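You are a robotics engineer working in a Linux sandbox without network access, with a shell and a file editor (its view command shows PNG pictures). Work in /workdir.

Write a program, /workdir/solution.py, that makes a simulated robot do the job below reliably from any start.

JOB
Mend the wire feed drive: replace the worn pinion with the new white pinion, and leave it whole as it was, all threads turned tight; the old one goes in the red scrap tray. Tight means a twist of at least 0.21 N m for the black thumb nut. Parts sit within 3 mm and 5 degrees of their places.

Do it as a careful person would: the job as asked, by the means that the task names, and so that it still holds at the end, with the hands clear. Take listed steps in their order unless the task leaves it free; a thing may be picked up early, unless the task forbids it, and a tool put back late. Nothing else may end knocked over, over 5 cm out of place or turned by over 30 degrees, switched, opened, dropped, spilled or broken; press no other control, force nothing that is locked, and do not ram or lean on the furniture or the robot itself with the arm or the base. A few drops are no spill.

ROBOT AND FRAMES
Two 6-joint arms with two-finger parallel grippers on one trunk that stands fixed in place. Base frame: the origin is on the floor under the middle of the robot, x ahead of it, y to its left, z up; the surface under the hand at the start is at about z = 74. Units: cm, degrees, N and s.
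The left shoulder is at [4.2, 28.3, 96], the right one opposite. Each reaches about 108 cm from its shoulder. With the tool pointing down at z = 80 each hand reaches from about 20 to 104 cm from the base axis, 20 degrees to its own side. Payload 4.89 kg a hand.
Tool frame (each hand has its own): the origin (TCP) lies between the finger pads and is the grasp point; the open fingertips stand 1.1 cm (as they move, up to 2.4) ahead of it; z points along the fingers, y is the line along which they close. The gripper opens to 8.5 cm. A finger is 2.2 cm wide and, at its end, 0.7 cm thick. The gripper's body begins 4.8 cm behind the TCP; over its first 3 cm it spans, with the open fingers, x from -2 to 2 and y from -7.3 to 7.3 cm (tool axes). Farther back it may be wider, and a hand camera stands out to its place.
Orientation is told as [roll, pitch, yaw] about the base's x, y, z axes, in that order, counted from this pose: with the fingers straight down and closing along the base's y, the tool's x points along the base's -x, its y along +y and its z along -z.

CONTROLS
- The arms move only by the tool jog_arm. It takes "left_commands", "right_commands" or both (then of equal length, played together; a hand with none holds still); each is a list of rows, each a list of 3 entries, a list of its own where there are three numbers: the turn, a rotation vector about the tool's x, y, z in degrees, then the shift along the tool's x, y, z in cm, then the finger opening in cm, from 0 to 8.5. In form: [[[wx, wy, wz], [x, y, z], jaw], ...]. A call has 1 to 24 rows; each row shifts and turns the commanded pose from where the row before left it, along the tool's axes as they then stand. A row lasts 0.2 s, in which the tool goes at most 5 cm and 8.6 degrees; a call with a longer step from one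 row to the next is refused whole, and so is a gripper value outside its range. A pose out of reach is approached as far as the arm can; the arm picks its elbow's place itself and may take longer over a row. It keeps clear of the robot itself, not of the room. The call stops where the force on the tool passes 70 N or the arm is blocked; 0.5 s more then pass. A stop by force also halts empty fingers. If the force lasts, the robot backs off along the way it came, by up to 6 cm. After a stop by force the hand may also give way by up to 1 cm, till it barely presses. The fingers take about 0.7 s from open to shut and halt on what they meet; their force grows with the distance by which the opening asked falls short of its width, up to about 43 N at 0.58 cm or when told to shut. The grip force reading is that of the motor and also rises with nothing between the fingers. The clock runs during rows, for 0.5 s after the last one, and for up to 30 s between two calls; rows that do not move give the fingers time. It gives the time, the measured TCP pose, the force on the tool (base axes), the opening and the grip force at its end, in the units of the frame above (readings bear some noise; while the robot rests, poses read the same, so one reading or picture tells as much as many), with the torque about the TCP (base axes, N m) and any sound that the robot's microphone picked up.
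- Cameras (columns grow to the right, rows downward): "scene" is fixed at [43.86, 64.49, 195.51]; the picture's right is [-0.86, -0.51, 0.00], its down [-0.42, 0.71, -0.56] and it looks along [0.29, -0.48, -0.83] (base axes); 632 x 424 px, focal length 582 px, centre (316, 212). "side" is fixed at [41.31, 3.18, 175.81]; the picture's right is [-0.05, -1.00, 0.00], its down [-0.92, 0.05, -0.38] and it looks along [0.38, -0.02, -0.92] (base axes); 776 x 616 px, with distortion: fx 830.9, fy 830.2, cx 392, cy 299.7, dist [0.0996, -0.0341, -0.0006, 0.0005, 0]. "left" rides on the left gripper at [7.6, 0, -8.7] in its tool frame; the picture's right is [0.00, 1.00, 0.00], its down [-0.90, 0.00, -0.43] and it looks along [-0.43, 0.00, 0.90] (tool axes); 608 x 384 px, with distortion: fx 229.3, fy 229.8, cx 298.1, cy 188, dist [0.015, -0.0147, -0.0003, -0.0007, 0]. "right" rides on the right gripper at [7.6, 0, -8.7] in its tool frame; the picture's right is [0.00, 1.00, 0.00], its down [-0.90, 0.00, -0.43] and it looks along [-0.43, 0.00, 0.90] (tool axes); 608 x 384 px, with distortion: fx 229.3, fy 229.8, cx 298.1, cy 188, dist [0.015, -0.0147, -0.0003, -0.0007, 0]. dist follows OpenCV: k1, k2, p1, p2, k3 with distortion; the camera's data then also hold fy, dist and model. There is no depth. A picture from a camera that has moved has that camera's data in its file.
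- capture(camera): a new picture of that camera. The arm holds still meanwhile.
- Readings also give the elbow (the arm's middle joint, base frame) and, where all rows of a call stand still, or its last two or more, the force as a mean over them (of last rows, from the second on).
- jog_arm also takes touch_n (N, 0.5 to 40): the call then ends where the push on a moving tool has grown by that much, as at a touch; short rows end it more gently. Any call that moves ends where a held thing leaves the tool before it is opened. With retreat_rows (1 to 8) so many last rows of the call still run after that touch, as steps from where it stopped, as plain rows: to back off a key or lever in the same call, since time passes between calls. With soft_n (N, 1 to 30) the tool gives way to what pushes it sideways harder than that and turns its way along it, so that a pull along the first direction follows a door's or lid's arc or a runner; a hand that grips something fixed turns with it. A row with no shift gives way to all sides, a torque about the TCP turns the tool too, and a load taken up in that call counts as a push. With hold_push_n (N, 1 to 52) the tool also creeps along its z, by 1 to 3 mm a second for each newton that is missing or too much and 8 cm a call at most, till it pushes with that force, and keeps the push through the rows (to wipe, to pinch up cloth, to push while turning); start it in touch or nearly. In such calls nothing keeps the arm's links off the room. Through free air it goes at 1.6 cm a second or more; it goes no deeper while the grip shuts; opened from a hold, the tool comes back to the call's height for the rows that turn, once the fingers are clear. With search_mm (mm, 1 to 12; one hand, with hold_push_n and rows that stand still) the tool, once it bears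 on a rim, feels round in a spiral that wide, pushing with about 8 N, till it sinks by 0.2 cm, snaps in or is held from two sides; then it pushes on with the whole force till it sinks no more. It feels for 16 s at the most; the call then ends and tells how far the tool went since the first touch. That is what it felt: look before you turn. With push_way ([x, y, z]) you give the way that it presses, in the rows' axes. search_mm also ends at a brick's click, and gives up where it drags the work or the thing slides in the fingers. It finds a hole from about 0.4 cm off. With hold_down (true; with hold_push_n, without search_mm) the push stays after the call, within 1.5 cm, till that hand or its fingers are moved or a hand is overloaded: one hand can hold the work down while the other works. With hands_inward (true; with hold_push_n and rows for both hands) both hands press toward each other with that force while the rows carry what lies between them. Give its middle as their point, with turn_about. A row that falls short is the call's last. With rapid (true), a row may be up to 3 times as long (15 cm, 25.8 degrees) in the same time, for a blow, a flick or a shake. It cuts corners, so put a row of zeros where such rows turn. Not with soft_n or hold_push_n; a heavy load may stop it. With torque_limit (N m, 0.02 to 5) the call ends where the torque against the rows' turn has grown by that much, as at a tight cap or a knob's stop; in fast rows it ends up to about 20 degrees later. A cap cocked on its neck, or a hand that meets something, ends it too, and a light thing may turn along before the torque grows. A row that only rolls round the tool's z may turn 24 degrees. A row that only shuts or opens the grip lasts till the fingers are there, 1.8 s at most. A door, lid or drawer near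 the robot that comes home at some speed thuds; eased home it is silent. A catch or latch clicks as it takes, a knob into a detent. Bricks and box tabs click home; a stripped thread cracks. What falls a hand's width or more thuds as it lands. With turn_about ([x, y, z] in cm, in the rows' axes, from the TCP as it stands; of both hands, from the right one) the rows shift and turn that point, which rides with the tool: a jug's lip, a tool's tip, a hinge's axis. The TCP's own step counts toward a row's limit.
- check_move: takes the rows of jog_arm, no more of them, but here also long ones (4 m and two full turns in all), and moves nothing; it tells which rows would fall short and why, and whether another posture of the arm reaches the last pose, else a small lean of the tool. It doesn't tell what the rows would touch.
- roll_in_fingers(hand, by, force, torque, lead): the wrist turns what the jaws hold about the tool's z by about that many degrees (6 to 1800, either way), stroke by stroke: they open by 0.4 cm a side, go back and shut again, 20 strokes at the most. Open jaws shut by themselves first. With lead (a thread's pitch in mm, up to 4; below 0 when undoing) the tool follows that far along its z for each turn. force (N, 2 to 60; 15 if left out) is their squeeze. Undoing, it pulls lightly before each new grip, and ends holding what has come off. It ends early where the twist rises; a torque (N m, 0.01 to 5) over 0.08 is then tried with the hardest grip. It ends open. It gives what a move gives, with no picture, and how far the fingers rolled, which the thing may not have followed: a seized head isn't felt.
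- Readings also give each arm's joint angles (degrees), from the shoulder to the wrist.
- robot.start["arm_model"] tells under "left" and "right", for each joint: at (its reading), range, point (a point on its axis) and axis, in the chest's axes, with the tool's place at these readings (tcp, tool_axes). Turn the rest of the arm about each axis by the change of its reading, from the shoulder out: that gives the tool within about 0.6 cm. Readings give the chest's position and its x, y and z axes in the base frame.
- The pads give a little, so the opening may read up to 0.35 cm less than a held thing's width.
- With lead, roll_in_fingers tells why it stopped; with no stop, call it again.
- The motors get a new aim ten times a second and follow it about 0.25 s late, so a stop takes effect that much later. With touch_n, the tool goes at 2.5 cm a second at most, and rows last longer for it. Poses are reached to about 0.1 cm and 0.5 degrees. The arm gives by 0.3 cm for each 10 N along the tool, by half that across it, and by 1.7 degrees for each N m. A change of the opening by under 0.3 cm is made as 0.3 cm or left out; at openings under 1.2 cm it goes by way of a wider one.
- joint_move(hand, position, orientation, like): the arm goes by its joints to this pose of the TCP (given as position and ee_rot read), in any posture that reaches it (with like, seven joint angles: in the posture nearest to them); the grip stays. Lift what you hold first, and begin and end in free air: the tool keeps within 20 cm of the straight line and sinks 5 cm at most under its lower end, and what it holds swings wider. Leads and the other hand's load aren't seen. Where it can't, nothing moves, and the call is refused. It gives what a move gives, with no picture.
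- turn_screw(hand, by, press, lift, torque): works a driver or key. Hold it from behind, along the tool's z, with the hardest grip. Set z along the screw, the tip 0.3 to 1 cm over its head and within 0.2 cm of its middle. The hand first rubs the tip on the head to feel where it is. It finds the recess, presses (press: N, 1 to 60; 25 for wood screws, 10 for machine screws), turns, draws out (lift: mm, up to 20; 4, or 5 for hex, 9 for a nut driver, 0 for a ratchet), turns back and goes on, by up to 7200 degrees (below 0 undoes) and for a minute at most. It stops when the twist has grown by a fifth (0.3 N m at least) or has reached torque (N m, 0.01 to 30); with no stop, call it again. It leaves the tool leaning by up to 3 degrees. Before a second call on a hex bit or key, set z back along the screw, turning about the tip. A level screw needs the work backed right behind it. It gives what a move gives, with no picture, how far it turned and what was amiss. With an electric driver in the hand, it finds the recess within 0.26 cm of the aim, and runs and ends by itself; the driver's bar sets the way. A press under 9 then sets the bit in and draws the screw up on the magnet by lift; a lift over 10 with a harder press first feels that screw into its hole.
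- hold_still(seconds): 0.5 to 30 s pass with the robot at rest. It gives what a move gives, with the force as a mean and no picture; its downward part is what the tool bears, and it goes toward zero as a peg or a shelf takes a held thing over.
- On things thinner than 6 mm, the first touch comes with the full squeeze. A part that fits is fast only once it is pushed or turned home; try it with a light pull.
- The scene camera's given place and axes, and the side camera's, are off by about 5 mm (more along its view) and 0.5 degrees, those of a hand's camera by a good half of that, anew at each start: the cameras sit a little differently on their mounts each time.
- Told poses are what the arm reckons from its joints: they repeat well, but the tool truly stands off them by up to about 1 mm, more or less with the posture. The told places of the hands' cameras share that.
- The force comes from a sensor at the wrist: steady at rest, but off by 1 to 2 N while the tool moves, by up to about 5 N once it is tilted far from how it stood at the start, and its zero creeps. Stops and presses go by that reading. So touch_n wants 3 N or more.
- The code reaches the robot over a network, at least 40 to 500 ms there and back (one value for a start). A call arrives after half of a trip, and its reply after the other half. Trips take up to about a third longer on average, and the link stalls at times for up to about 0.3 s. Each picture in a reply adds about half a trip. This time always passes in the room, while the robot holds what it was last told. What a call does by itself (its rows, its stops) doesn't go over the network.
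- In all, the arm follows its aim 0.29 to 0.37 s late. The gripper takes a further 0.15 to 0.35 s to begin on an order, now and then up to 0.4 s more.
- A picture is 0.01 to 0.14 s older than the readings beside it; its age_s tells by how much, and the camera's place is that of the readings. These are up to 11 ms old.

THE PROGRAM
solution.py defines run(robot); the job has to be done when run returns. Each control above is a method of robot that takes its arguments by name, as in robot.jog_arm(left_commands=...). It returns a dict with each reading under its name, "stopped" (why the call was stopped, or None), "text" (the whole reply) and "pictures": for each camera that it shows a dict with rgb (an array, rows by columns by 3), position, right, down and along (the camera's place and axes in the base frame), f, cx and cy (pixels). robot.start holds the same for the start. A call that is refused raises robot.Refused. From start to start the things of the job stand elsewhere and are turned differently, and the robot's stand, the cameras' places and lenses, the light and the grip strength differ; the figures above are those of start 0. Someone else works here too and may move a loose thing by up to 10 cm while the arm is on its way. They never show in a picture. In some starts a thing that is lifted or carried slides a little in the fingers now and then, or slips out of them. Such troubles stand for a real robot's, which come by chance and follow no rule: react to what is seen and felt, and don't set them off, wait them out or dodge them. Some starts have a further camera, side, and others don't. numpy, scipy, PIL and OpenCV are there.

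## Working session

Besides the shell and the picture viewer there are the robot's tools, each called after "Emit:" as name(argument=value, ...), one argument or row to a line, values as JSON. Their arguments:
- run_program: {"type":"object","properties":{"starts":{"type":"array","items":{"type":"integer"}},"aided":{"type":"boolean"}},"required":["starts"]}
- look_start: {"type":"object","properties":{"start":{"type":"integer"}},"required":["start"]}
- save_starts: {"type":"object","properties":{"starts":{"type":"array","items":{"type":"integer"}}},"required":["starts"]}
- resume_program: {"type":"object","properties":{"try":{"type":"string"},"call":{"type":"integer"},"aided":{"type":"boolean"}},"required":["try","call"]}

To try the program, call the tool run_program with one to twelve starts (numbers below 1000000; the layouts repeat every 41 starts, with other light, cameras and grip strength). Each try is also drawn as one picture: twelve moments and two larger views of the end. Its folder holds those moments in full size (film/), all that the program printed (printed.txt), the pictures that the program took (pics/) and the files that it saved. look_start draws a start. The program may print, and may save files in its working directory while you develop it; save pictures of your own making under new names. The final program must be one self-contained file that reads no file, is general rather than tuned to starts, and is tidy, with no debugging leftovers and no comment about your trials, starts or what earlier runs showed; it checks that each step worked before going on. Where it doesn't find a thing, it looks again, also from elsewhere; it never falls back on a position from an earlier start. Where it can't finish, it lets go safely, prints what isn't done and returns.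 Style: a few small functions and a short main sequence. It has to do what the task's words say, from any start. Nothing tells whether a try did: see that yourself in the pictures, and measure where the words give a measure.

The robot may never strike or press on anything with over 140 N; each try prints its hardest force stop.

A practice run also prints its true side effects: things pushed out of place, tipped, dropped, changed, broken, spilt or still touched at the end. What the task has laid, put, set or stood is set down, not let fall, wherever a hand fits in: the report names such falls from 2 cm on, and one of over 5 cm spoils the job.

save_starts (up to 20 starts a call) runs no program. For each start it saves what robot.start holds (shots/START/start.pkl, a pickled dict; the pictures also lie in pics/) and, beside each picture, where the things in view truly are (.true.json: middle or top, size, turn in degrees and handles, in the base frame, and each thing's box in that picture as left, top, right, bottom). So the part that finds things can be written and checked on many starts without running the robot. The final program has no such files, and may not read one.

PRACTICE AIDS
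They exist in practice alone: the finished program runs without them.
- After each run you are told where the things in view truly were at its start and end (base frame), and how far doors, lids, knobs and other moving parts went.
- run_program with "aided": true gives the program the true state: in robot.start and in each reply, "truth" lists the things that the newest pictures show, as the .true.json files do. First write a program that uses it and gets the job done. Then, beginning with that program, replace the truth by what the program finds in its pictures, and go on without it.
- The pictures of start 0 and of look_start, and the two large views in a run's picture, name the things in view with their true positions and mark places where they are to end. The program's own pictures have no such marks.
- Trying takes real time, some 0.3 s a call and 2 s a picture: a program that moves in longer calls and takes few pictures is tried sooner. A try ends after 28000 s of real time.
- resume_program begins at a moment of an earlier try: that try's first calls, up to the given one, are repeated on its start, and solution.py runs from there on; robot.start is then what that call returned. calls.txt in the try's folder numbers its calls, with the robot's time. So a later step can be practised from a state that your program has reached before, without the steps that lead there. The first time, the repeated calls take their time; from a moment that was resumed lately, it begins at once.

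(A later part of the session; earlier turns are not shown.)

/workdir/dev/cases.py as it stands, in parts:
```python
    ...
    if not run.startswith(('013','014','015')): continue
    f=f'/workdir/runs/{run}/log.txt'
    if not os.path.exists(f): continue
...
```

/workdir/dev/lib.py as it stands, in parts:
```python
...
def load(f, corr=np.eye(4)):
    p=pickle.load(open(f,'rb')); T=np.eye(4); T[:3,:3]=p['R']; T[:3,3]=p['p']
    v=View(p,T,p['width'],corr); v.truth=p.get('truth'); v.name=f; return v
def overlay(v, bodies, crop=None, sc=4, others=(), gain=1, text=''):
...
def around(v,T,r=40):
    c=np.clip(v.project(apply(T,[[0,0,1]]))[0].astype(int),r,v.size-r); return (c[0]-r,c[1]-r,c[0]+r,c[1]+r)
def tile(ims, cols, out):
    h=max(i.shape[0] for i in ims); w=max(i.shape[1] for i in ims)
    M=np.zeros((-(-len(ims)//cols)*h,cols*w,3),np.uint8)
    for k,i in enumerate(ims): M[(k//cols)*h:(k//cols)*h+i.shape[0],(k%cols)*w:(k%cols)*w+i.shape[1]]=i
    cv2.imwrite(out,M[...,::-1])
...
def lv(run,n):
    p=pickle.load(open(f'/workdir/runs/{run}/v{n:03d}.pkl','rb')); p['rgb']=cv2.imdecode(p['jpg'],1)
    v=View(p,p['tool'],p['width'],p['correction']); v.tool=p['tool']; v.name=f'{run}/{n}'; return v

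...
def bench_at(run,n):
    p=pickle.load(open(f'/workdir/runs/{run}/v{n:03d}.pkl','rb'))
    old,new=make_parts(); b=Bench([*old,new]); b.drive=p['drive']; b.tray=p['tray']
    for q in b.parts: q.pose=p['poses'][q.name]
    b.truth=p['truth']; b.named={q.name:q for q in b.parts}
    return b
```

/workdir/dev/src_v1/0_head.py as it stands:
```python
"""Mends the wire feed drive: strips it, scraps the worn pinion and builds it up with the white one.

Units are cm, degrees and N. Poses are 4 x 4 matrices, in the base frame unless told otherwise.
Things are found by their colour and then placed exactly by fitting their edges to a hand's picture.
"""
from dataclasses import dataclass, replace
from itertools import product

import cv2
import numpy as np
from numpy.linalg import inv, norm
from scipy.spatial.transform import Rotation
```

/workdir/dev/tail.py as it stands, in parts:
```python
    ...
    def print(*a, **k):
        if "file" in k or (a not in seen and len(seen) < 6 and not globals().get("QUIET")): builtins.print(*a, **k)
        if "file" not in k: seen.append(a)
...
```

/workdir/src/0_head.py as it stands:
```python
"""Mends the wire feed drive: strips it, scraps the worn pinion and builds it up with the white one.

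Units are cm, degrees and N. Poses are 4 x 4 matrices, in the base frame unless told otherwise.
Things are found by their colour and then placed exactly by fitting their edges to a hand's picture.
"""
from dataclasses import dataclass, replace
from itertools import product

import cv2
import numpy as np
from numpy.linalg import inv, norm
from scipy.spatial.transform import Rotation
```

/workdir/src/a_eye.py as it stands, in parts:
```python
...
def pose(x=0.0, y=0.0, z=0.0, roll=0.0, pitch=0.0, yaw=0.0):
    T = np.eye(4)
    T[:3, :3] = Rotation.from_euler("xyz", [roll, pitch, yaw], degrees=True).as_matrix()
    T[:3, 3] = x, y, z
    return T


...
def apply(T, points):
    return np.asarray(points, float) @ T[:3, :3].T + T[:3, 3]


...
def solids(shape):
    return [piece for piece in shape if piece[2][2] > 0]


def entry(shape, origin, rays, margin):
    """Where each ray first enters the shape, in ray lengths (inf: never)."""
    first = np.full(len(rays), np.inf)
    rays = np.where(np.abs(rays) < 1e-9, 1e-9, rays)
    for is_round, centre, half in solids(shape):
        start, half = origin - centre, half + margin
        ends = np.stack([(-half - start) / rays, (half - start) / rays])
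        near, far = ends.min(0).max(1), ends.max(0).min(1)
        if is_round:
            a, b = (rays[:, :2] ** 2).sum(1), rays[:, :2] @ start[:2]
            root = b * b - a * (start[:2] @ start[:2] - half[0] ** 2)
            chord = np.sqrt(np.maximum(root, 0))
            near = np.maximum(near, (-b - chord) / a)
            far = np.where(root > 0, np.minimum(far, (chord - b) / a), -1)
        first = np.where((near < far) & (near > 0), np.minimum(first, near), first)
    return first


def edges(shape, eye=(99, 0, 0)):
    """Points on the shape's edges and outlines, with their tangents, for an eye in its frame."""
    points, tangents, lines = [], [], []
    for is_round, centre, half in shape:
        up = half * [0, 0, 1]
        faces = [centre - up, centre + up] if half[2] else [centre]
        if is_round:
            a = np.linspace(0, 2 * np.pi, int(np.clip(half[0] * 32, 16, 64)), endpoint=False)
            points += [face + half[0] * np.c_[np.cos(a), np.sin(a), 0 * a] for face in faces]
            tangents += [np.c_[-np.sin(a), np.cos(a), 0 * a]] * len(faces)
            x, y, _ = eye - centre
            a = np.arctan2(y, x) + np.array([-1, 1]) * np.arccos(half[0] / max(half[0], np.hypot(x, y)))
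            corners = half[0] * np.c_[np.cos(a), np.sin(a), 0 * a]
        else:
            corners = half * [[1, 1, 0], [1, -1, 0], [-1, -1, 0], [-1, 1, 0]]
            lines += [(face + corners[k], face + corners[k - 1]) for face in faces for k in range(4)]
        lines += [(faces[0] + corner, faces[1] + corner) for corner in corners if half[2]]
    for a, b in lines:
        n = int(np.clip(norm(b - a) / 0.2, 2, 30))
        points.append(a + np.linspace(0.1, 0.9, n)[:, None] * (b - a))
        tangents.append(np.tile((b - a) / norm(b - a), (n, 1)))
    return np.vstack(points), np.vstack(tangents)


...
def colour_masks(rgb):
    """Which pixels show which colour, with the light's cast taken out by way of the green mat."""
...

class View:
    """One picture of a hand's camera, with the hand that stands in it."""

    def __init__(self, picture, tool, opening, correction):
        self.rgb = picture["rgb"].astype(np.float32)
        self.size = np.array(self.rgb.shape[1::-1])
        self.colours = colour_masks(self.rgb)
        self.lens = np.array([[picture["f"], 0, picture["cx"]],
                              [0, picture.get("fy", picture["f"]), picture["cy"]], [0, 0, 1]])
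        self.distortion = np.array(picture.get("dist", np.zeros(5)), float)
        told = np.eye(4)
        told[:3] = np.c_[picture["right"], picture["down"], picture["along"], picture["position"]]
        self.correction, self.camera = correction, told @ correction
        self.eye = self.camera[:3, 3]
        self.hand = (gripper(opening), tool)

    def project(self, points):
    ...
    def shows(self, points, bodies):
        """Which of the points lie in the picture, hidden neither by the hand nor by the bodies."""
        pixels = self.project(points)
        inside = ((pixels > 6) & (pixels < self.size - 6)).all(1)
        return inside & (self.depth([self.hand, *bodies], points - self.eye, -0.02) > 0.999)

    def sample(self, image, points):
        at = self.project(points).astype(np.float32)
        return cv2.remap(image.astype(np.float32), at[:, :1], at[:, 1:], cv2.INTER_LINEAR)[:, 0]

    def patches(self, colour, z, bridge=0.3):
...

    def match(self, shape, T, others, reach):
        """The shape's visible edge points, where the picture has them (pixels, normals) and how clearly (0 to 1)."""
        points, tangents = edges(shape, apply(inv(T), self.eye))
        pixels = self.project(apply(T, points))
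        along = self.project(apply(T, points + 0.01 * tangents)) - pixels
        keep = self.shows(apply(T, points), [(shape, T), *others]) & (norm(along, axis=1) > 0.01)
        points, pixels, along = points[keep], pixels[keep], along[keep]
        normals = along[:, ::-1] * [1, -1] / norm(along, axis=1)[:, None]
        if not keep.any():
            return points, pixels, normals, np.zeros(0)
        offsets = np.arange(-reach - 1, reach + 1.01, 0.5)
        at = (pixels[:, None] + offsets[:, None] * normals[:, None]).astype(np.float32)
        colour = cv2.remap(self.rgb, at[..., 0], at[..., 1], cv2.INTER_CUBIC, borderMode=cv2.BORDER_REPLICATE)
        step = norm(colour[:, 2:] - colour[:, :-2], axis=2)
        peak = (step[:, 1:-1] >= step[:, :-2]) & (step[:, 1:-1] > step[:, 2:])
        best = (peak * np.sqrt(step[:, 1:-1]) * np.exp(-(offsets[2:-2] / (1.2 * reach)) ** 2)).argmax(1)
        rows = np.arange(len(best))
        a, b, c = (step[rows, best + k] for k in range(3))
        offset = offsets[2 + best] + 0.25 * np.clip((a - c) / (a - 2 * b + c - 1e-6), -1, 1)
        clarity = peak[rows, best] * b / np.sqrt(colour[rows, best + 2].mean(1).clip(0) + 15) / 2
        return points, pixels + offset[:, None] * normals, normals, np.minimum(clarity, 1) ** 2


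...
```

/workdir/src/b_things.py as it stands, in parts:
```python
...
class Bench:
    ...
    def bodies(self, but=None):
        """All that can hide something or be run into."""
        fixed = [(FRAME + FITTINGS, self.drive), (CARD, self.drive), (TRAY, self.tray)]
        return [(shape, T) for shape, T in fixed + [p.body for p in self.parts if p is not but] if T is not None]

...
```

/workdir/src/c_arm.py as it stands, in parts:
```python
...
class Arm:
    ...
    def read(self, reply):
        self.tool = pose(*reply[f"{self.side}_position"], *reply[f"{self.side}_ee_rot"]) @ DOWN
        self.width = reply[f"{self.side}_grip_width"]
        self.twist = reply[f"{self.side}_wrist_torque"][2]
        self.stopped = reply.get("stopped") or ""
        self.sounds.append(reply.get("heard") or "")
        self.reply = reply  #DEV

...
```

```bash
cd /workdir/dev; cat > show.py <<'EOF'
from t8 import *
cases=pickle.load(open('/workdir/dev/cases.pkl','rb'))
ims=[]
for k in map(int,sys.argv[1].split(',')):
    run,n,name,pair,t=cases[k]
    print(k,run,n,name,t)
    for m in ([n-1,n] if pair else [n]):
        v=lv(run,m); crop=around(v,pose(*t['centre'])@pose(z=-1),36)
        ims.append(overlay(v,[],crop,4,gain=1.5,text=f'{k} {run[9:]}/{m} t{t["tilt"]}'))
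tile(ims,6,'/workdir/v/a.png')
EOF
python show.py 152,206,209,211,314,386,316,388,255,256,258,124,177,229,235,284,290,224,226,214,394
```

```text
152 015_start17 164 right feed roller {'name': 'steel feed roller', 'centre': [53.0, 15.2, 75.9], 'size': [4.0, 3.8, 2.4], 'yaw': 0.0, 'tilt': 90, 'foot_top_z': [73.2, 78.6]}
206 015_start28 123 right feed roller {'name': 'steel feed roller', 'centre': [67.5, 26.1, 75.9], 'size': [4.0, 3.8, 2.4], 'yaw': 0.0, 'tilt': 90, 'foot_top_z': [73.2, 78.6]}
209 015_start28 207 right feed roller {'name': 'steel feed roller', 'centre': [72.5, 24.2, 75.9], 'size': [4.0, 3.8, 2.4], 'yaw': 180.0, 'tilt': 90, 'foot_top_z': [73.4, 78.4]}
211 015_start28 210 right feed roller {'name': 'steel feed roller', 'centre': [67.2, 26.2, 75.9], 'size': [4.0, 3.8, 2.4], 'yaw': 2.0, 'tilt': 90, 'foot_top_z': [73.2, 78.6]}
314 015_start3 100 right feed roller {'name': 'steel feed roller', 'centre': [62.8, 10.2, 75.9], 'size': [4.0, 3.8, 2.4], 'yaw': -1.0, 'tilt': 90, 'foot_top_z': [73.2, 78.6]}
386 015_start9 93 right feed roller {'name': 'steel feed roller', 'centre': [59.5, -8.6, 75.9], 'size': [4.0, 3.8, 2.4], 'yaw': 177.0, 'tilt': 90, 'foot_top_z': [73.4, 78.4]}
316 015_start3 114 right feed roller {'name': 'steel feed roller', 'centre': [49.3, 20.9, 75.2], 'size': [4.0, 3.8, 2.4], 'yaw': -90.0, 'tilt': 0, 'foot_top_z': [74.0, 76.4]}
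388 015_start9 96 right feed roller {'name': 'steel feed roller', 'centre': [58.3, 11.8, 75.2], 'size': [4.0, 3.8, 2.4], 'yaw': -90.0, 'tilt': 0, 'foot_top_z': [74.0, 76.4]}
255 015_start28 436 left feed roller {'name': 'steel feed roller', 'centre': [84.5, 10.1, 82.8], 'size': [4.0, 3.8, 2.4], 'yaw': -134.0, 'tilt': 110, 'foot_top_z': [80.1, 85.6]}
256 015_start28 438 left feed roller {'name': 'steel feed roller', 'centre': [73.4, 27.8, 75.2], 'size': [4.0, 3.8, 2.4], 'yaw': -97.0, 'tilt': 180, 'foot_top_z': [74.0, 76.4]}
258 015_start28 441 left feed roller {'name': 'steel feed roller', 'centre': [63.2, 18.4, 75.6], 'size': [4.0, 3.8, 2.4], 'yaw': -20.0, 'tilt': 127, 'foot_top_z': [72.7, 78.5]}
124 015_start17 54 wire guide {'name': 'brass wire guide', 'centre': [39.1, 28.9, 75.7], 'size': [1.8, 3.5, 2.3], 'yaw': 0.0, 'tilt': 90, 'foot_top_z': [74.0, 77.5]}
177 015_start28 43 wire guide {'name': 'brass wire guide', 'centre': [61.3, 34.6, 75.7], 'size': [1.8, 3.5, 2.3], 'yaw': -5.0, 'tilt': 90, 'foot_top_z': [74.0, 77.5]}
229 015_start28 384 wire guide {'name': 'brass wire guide', 'centre': [68.1, 40.7, 75.7], 'size': [1.8, 3.5, 2.3], 'yaw': 20.0, 'tilt': 90, 'foot_top_z': [74.0, 77.5]}
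235 015_start28 393 wire guide {'name': 'brass wire guide', 'centre': [70.3, 41.7, 75.7], 'size': [1.8, 3.5, 2.3], 'yaw': 27.0, 'tilt': 90, 'foot_top_z': [74.0, 77.5]}
284 015_start3 37 wire guide {'name': 'brass wire guide', 'centre': [62.4, 24.9, 75.1], 'size': [1.8, 3.5, 2.3], 'yaw': 90.0, 'tilt': 180, 'foot_top_z': [74.0, 76.3]}
290 015_start3 55 wire guide {'name': 'brass wire guide', 'centre': [51.0, 29.9, 75.7], 'size': [1.8, 3.5, 2.3], 'yaw': -180.0, 'tilt': 90, 'foot_top_z': [74.0, 77.5]}
224 015_start28 376 white pinion {'name': 'white pinion', 'centre': [67.2, 19.6, 75.4], 'size': [3.0, 3.0, 1.9], 'yaw': -91.0, 'tilt': 90, 'foot_top_z': [73.3, 77.5]}
226 015_start28 379 white pinion {'name': 'white pinion', 'centre': [67.7, 19.7, 75.4], 'size': [3.0, 3.0, 1.9], 'yaw': -89.0, 'tilt': 90, 'foot_top_z': [73.3, 77.5]}
214 015_start28 356 white pinion {'name': 'white pinion', 'centre': [74.0, 21.7, 75.3], 'size': [3.0, 3.0, 1.9], 'yaw': 8.0, 'tilt': 114, 'foot_top_z': [73.2, 77.3]}
394 015_start9 386 cap {'name': 'blue pinion cap', 'centre': [75.8, 8.9, 74.6], 'size': [1.9, 1.9, 1.2], 'yaw': 144.0, 'tilt': 180, 'foot_top_z': [74.0, 75.2]}
```

View /workdir/v/a.png

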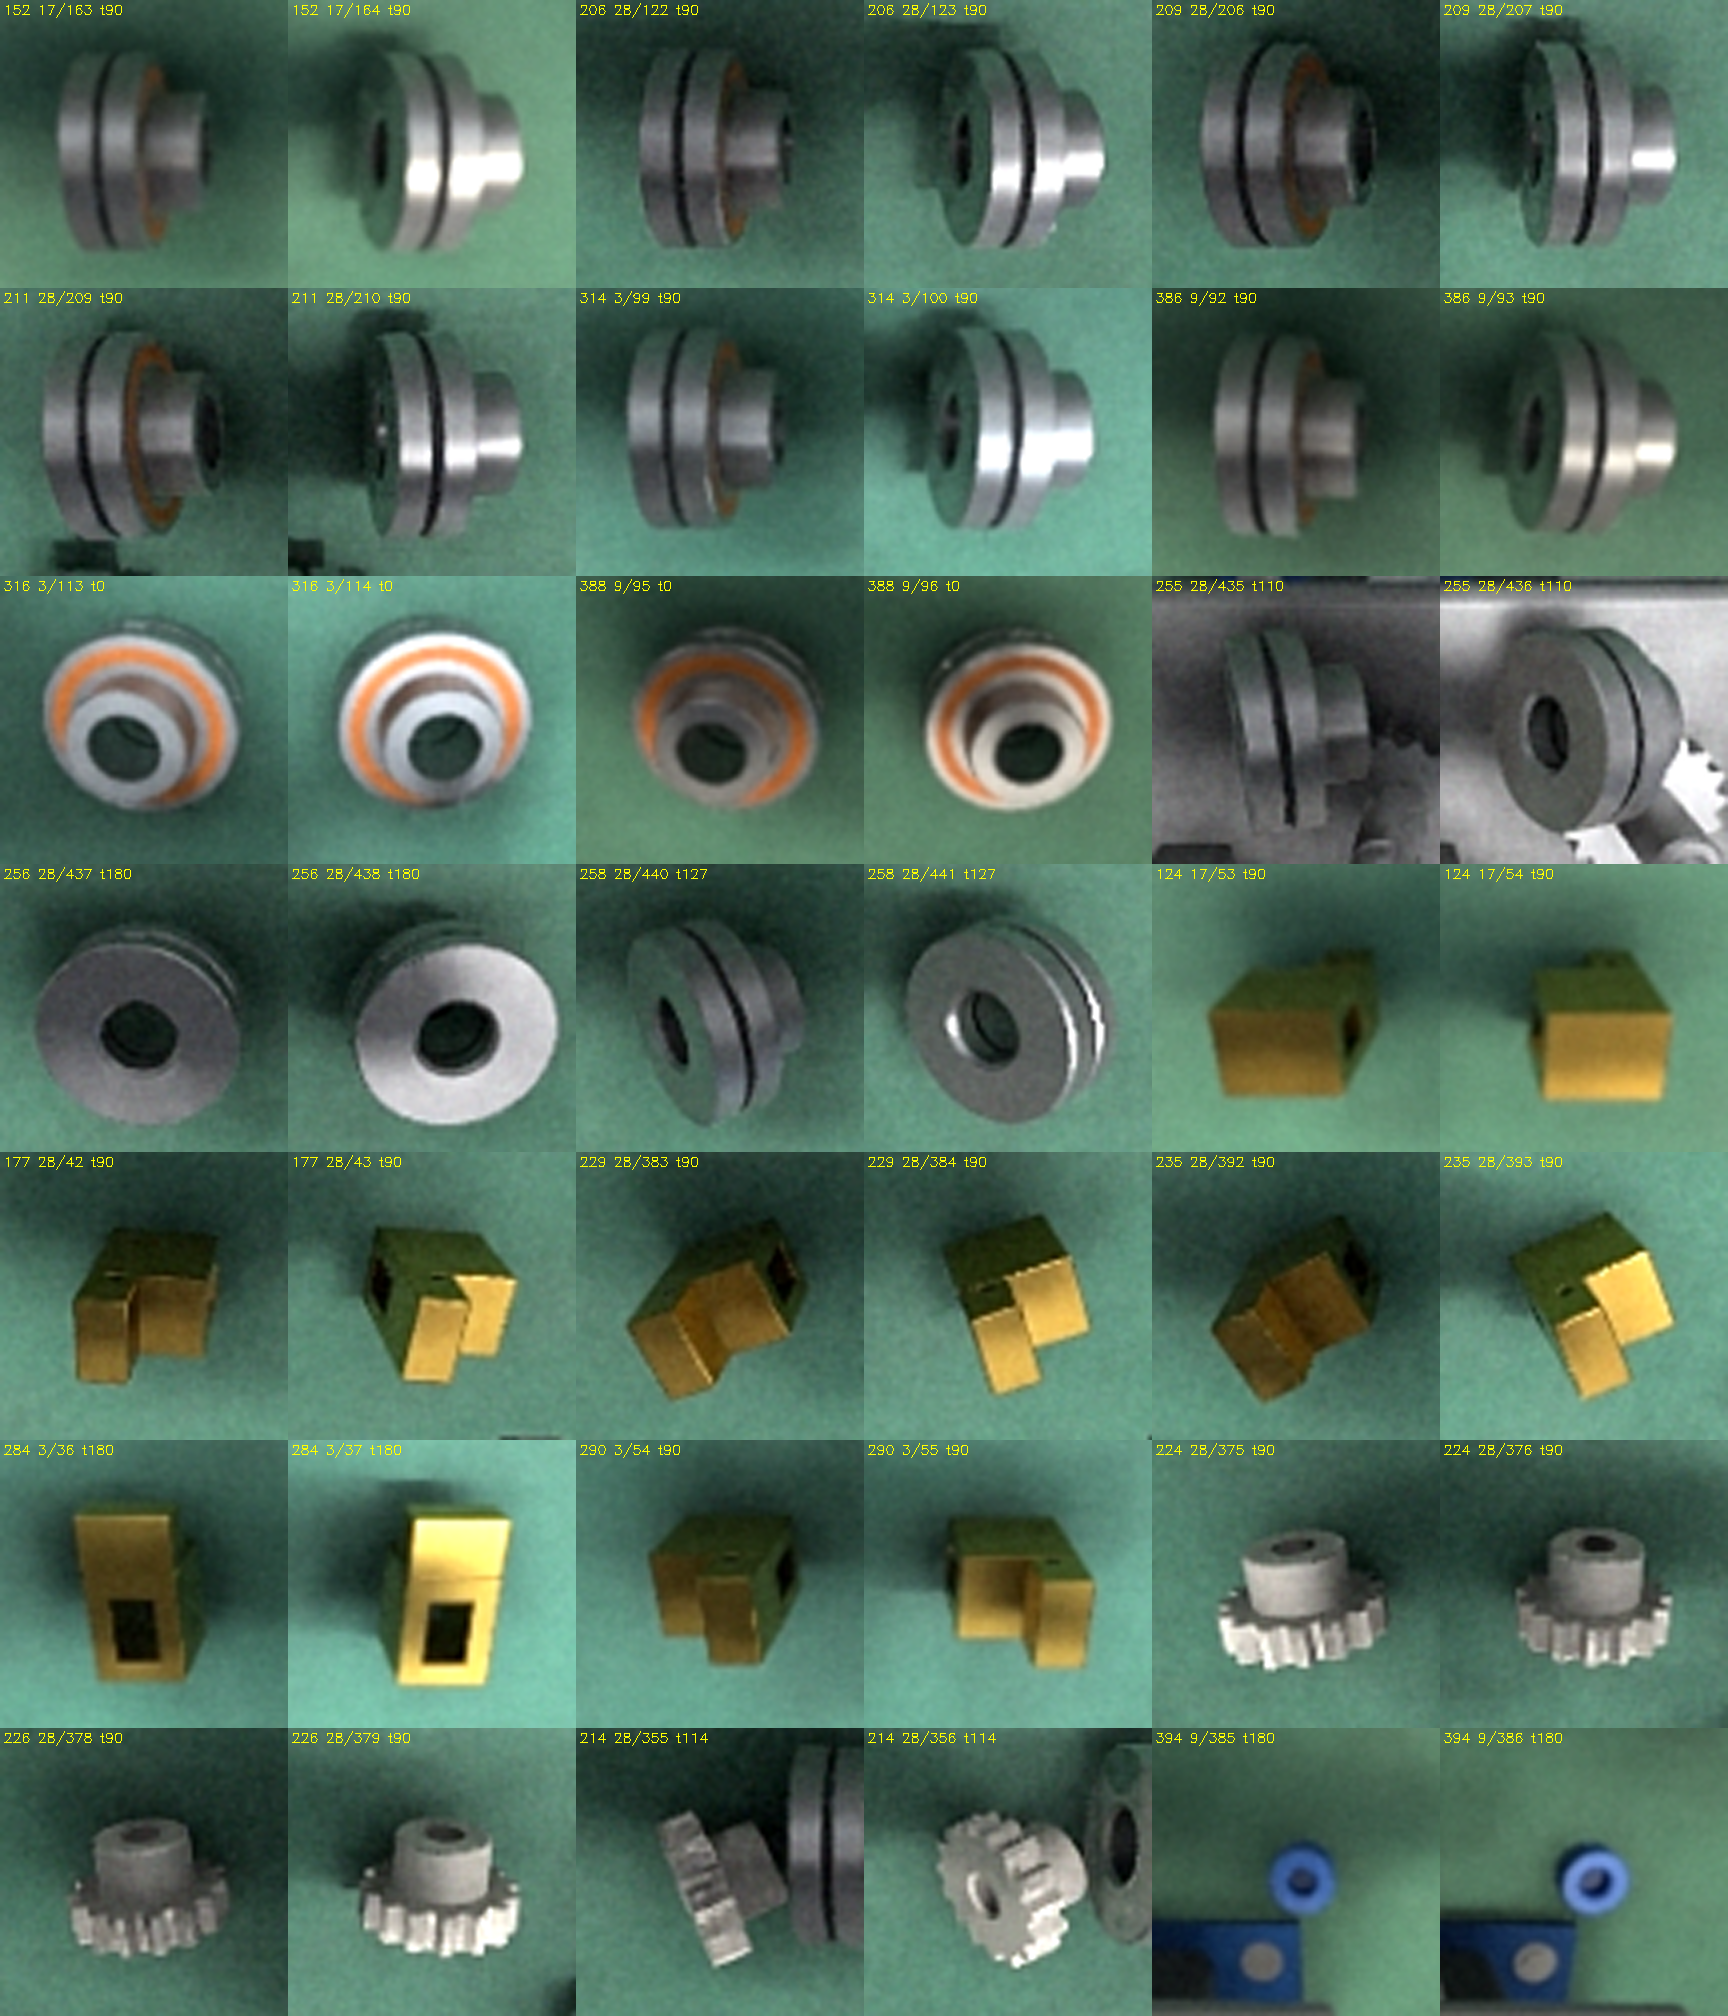

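```bash
cd /workdir; for r in runs/01[1-5]*; do [ -f $r/log.txt ] && grep -H -B3 "TROUBLE.*slipped" $r/log.txt | cut -c1-210 | sed 's/runs\///; s/\/log.txt//' ; done | grep -v '^--' | head -120
```

```text
012_start42- 111.1       . l [ 72.01  -8.27  89.66   0.    -0.2  129.7 ] w 2.68 F [0.0, 0.0, -0.5] T -0.01 {'touch_n': 6}  
012_start42- 111.1 unscrewed 2160.6
012_start42- 116.0       . l [55.07 -3.15 79.45 -0.2   0.2   0.1 ] w 0.0 F [0.1, -0.4, 0.0] T 0.02  stopped in row 23 (left hand): the held thing left the tool; 
012_start42: 116.0 TROUBLE the right thumb nut slipped from the fingers [-16.91   1.99   5.43  -0.2    0.2   -0.05]
012_start42- 276.3       . l [71.99 -1.91 85.79  0.    0.2  90.3 ] w 2.28 F [-0.3, 0.4, 0.2] T 0.01   
012_start42- 280.6       . l [72.05 -1.91 90.98  0.    0.2  90.3 ] w 2.28 F [-0.3, 0.0, -1.9] T 0.0 {'touch_n': 30}  
012_start42- 283.9       . l [58.94 -9.05 79.37  0.2  -0.1  90.3 ] w 0.0 F [-0.7, 0.0, 0.1] T 0.03  stopped in row 12 (left hand): the held thing left the tool; 
012_start42: 283.9 TROUBLE the left feed roller slipped from the fingers [-13.06  -3.92   5.35   0.2   -0.1   90.15]
012_start43- 321.6       . l [85.38 15.04 85.03 -0.2  -0.1  -0.5 ] w 1.8 F [0.2, 2.6, 1.3] T 0.03   
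012_start43- 324.2       . l [85.38 15.01 87.6  -0.3  -0.1  -0.6 ] w 1.8 F [0.2, -0.2, -1.0] T -0.02 {'touch_n': 30}  
012_start43- 326.6       . l [66.43 23.04 84.64 -0.1  -0.2  -0.5 ] w 0.0 F [0.3, -0.5, 0.8] T 0.02  stopped in row 9 (left hand): the held thing left the tool;  thud
012_start43: 326.6 TROUBLE the wire guide slipped from the fingers [-15.58   7.85  10.73  -0.1   -0.2   -0.03]
012_start44- 624.1       . l [54.16 13.32 76.58  0.   -0.1  89.3 ] w 4.48 F [-0.9, 0.9, 0.5] T 0.01 {'touch_n': 8}  
012_start44- 626.0       . l [54.16 13.32 76.58  0.1  -0.1  89.3 ] w 3.0 F [-1.3, 0.8, 0.5] T 0.0   
012_start44- 627.9       . l [63.95  7.44 87.64  0.2   0.2  89.4 ] w 0.0 F [-0.6, 0.6, -0.9] T 0.01  stopped in row 6 (left hand): the held thing left the tool;  
012_start44: 627.9 TROUBLE the bearing bar slipped from the fingers [-13.1    2.36  13.6    0.2    0.2   89.76]
013_start43- 761.4       . l [67.97 29.12 76.44 -0.4  -0.2  89.9 ] w 4.13 F [0.6, -0.5, 0.4] T 0.01 {'touch_n': 8}  
013_start43- 762.8       . l [67.97 29.13 76.45 -0.4  -0.2  89.9 ] w 3.0 F [0.1, -0.7, 1.7] T 0.01   
013_start43- 764.4       . l [71.   25.96 81.12 -0.2  -0.4  89.9 ] w 0.0 F [0.8, -0.1, 0.1] T -0.01  stopped in row 5 (left hand): the held thing left the tool;  
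013_start43: 764.4 TROUBLE the bearing bar slipped from the fingers [-10.97  10.88   7.2   -0.2   -0.4   90.09]
013_start43- 817.7       . l [53.96 19.04 76.7   0.2   0.3  -0.2 ] w 3.84 F [1.1, 0.1, 1.2] T 0.0 {'touch_n': 8}  
013_start43- 819.3       . l [53.96 19.04 76.71  0.2   0.3   0.3 ] w 2.71 F [0.9, 0.4, 1.3] T 0.0   
013_start43- 822.7       . l [71.37 18.5  90.31  0.   -0.2  -0.2 ] w 0.0 F [0.7, -0.2, 0.2] T -0.01  stopped in row 14 (left hand): the held thing left the tool; 
013_start43: 822.7 TROUBLE the left thumb nut slipped from the fingers [-10.57   3.42  16.39  -0.    -0.2   -0.01]
013_start44- 219.2 unscrewed 2431.800349043697
013_start44- 220.5       . l [ 76.99   8.19  90.47   0.     0.2  135.2 ] w 2.76 F [-0.5, 0.4, -1.0] T -0.01 {'touch_n': 30}  
013_start44- 223.9       . l [66.28  4.36 86.96  0.    0.2  62.4 ] w 0.0 F [-0.2, 0.5, 0.0] T 0.01  stopped in row 13 (left hand): the held thing left the tool; 
013_start44: 223.9 TROUBLE the left thumb nut slipped from the fingers [-10.77  -0.64  12.89   0.     0.2   62.47]
013_start44- 400.8       . l [77.01  4.98 85.59  0.5  -0.1  90.  ] w 1.88 F [-2.0, 0.5, 0.6] T -0.03   
013_start44- 404.8       . l [77.05  4.97 90.33  0.3  -0.1  90.  ] w 1.88 F [-0.8, 0.1, 0.2] T -0.01 {'touch_n': 30}  pop
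013_start44- 408.3       . l [63.07 -5.05 80.4   0.2  -0.1  90.  ] w 0.0 F [-0.7, 0.4, -0.1] T 0.0  stopped in row 14 (left hand): the held thing left the tool; 
013_start44: 408.3 TROUBLE the cap slipped from the fingers [-13.97 -10.06   6.33   0.2   -0.1   90.07]
015_start17-1438.2       . l [ 52.59   7.73  76.92  -0.1  -30.2   30.2 ] w 4.99 F [-0.1, 0.3, 1.3] T 0.03 {'touch_n': 8}  
015_start17-1440.3       . l [ 52.59   7.72  76.95  -0.1  -30.2   30.2 ] w 3.95 F [-0.2, 0.6, 1.5] T 0.03   
015_start17-1442.0       . l [ 52.69   8.73  83.07  -0.3  -20.6   36.4 ] w 0.0 F [-0.1, -0.4, 0.2] T 0.05  stopped in row 5 (left hand): the held thing left the tool;  
015_start17:1442.0 TROUBLE the right feed roller slipped from the fingers [-14.36  -1.28   9.04  -0.3  -20.6   36.52]
015_start17-3983.8       . l [49.19 33.56 76.63 -0.1  -0.2  89.8 ] w 2.99 F [-0.8, 0.2, 0.1] T 0.04 {'touch_n': 8}  
015_start17-3985.5       . l [49.19 33.56 76.63 -0.2  -0.2  90.3 ] w 1.87 F [-0.7, 0.0, 0.2] T 0.03   
015_start17-3989.1       . l [57.17 17.88 90.48 -0.1   0.   89.9 ] w 0.0 F [-1.0, 0.5, -0.4] T 0.0  stopped in row 15 (left hand): the held thing left the tool; thud
015_start17:3989.1 TROUBLE the cap slipped from the fingers [-9.9   7.88 16.45 -0.1   0.   90.02]
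015_start9- 672.3       . l [57.96 20.12 76.57 -0.1  -0.1  -1.1 ] w 2.88 F [0.2, -0.1, 0.6] T 0.0 {'touch_n': 8}  
015_start9- 673.8       . l [57.95 20.12 76.59 -0.1  -0.1  -1.1 ] w 1.79 F [0.3, 0.1, 0.7] T 0.01   
015_start9- 676.4       . l [58.03 23.73 81.06  0.1  -0.2  56.4 ] w 0.0 F [0.7, -0.6, 0.3] T 0.0  stopped in row 10 (left hand): the held thing left the tool; 
015_start9: 676.4 TROUBLE the wire guide slipped from the fingers [-24.03  23.65   7.02   0.1   -0.2   56.49]
015_start9- 925.3       . l [ 54.36  -3.42  76.83   0.1  -30.    90.3 ] w 3.84 F [-0.7, -0.7, -0.1] T -0.05 {'touch_n': 8}  
015_start9- 927.0       . l [ 54.36  -3.41  76.82   0.1  -30.    90.3 ] w 2.81 F [-0.7, -0.8, 0.4] T -0.06   
015_start9- 928.6       . l [ 54.23  -4.92  81.08  -0.2  -11.    90.7 ] w 0.0 F [-0.4, 0.1, 0.2] T 0.0  stopped in row 5 (left hand): the held thing left the tool;  
015_start9: 928.6 TROUBLE the right thumb nut slipped from the fingers [-27.79  -5.01   7.04  -0.2  -11.    90.79]
```

```bash
cd /workdir; cp -r src dev/src_v2; python - <<'EOF'
import re
s=open('src/a_eye.py').read()
old=s[s.index('def entry('):s.index('def edges(')]
new='''def entry(shape, origin, rays, margin):
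    """Where each ray first enters the shape, in ray lengths (inf: never)."""
    is_round, centre, half = (np.array(column)[:, None] for column in zip(*solids(shape)))
    start, half = origin - centre, half + margin
    rays = np.where(np.abs(rays) < 1e-9, 1e-9, rays)
    near, far = ((-np.sign(rays) * half - start) / rays).max(2), ((np.sign(rays) * half - start) / rays).min(2)
    a, b = (rays[:, :2] ** 2).sum(1), start[:, 0, :2] @ rays[:, :2].T
    chord = np.sqrt(np.maximum(b * b - a * ((start[..., :2] ** 2).sum(2) - half[..., 0] ** 2), 0))
    near = np.where(is_round, np.maximum(near, (-b - chord) / a), near)
    far = np.where(is_round, np.minimum(far, (chord - b) / a), far)
    return np.where((near < far) & (near > 0), near, np.inf).min(0)


'''
s=s.replace(old,new)
old=s[s.index('    def match(self'):s.index('        offsets = np.arange(-reach')]
new='''    def outline(self, shape, T, others):
        """The shape's visible edge points, their pixels, their normals there, and the length that each stands for."""
        points, tangents = edges(shape, apply(inv(T), self.eye))
        pixels = self.project(apply(T, points))
        along = self.project(apply(T, points + 0.01 * tangents)) - pixels
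        keep = self.shows(apply(T, points), [(shape, T), *others]) & (norm(along, axis=1) > 0.01)
        points, pixels, along = points[keep], pixels[keep], along[keep]
        crowd = np.exp(-cdist(pixels, pixels, "sqeuclidean") / 4).sum(1)
        return points, pixels, along[:, ::-1] * [1, -1] / norm(along, axis=1)[:, None], 1 / crowd

    def support(self, shape, T, others, shifts):
        """How much of the shape's outline lies along edges in the picture, for each shift of it."""
        points, _, normals, lengths = self.outline(shape, T, others)
        seen = self.sample(self.grain, (apply(T, points) + shifts[:, None]).reshape(-1, 3)).reshape(len(shifts), -1, 2)
        doubled = (normals @ [1, 1j]) ** 2
        return (seen[..., 0] * doubled.real + seen[..., 1] * doubled.imag - 0.2) @ lengths

    def match(self, shape, T, others, reach):
        """The shape's visible edge points, where the picture has them (pixels, normals) and how clearly (0 to 1)."""
        points, pixels, normals, lengths = self.outline(shape, T, others)
        if not len(points):
            return points, pixels, normals, np.zeros(0)
'''
s=s.replace(old,new)
s=s.replace('''        at = self.project(points).astype(np.float32)
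        return cv2.remap(image.astype(np.float32), at[:, :1], at[:, 1:], cv2.INTER_LINEAR)[:, 0]
''','''        x, y = np.clip(self.project(points).round(), 0, self.size - 1).astype(int).T
        return image[y, x]
''')
s=s.replace('''class View:''','''def grain_of(rgb):
    """Which way an edge runs through each pixel, as a vector of twice its angle that is as long as it is clear."""
    doubled = ((cv2.Sobel(rgb, -1, 1, 0) + 1j * cv2.Sobel(rgb, -1, 0, 1)) ** 2).sum(2) / 64
    doubled /= np.maximum(np.abs(doubled), 3 * (rgb.mean(2) + 15))
    return cv2.GaussianBlur(np.dstack([doubled.real, doubled.imag]), (0, 0), 0.7)


class View:''')
s=s.replace("        self.colours = colour_masks(self.rgb)\n","        self.colours, self.grain = colour_masks(self.rgb), grain_of(self.rgb)\n")
open('src/a_eye.py','w').write(s)
h=open('src/0_head.py').read()
h=h.replace("from scipy.spatial.transform","from scipy.spatial.distance import cdist\nfrom scipy.spatial.transform")
open('src/0_head.py','w').write(h)
EOF
cd dev; cat > t9.py <<'EOF'
from t8 import *
import time
cases=pickle.load(open('/workdir/dev/cases.pkl','rb'))
ims=[]
for k in [152,314,316,255,258,124,177,229,284,224,214,394]:
    run,n,name,pair,t=cases[k]
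    v=lv(run,n); crop=around(v,pose(*t['centre'])@pose(z=-1),36)
    ims.append(overlay(v,[],crop,4,gain=1.5,text=f'{k}'))
    g=v.grain[crop[1]:crop[3],crop[0]:crop[2]]; z=g[...,0]+1j*g[...,1]
    hsv=np.dstack([(np.angle(z)%(2*np.pi))*90/np.pi,np.full(z.shape,255),np.abs(z)*255]).astype(np.uint8)
    ims.append(cv2.resize(cv2.cvtColor(hsv,cv2.COLOR_HSV2RGB),None,fx=4,fy=4,interpolation=0))
tile(ims,6,'/workdir/v/a.png')
b=bench_at(run,n); p=b.named[name]
t0=time.time()
for _ in range(20): v.support(p.shape,pose(*t['centre']),b.bodies(p),np.mgrid[-1.4:1.5:.2,-1.4:1.5:.2,0:1].reshape(3,-1).T)
print((time.time()-t0)/20)
EOF
python t9.py
```

```text
0.0019330263137817382
```

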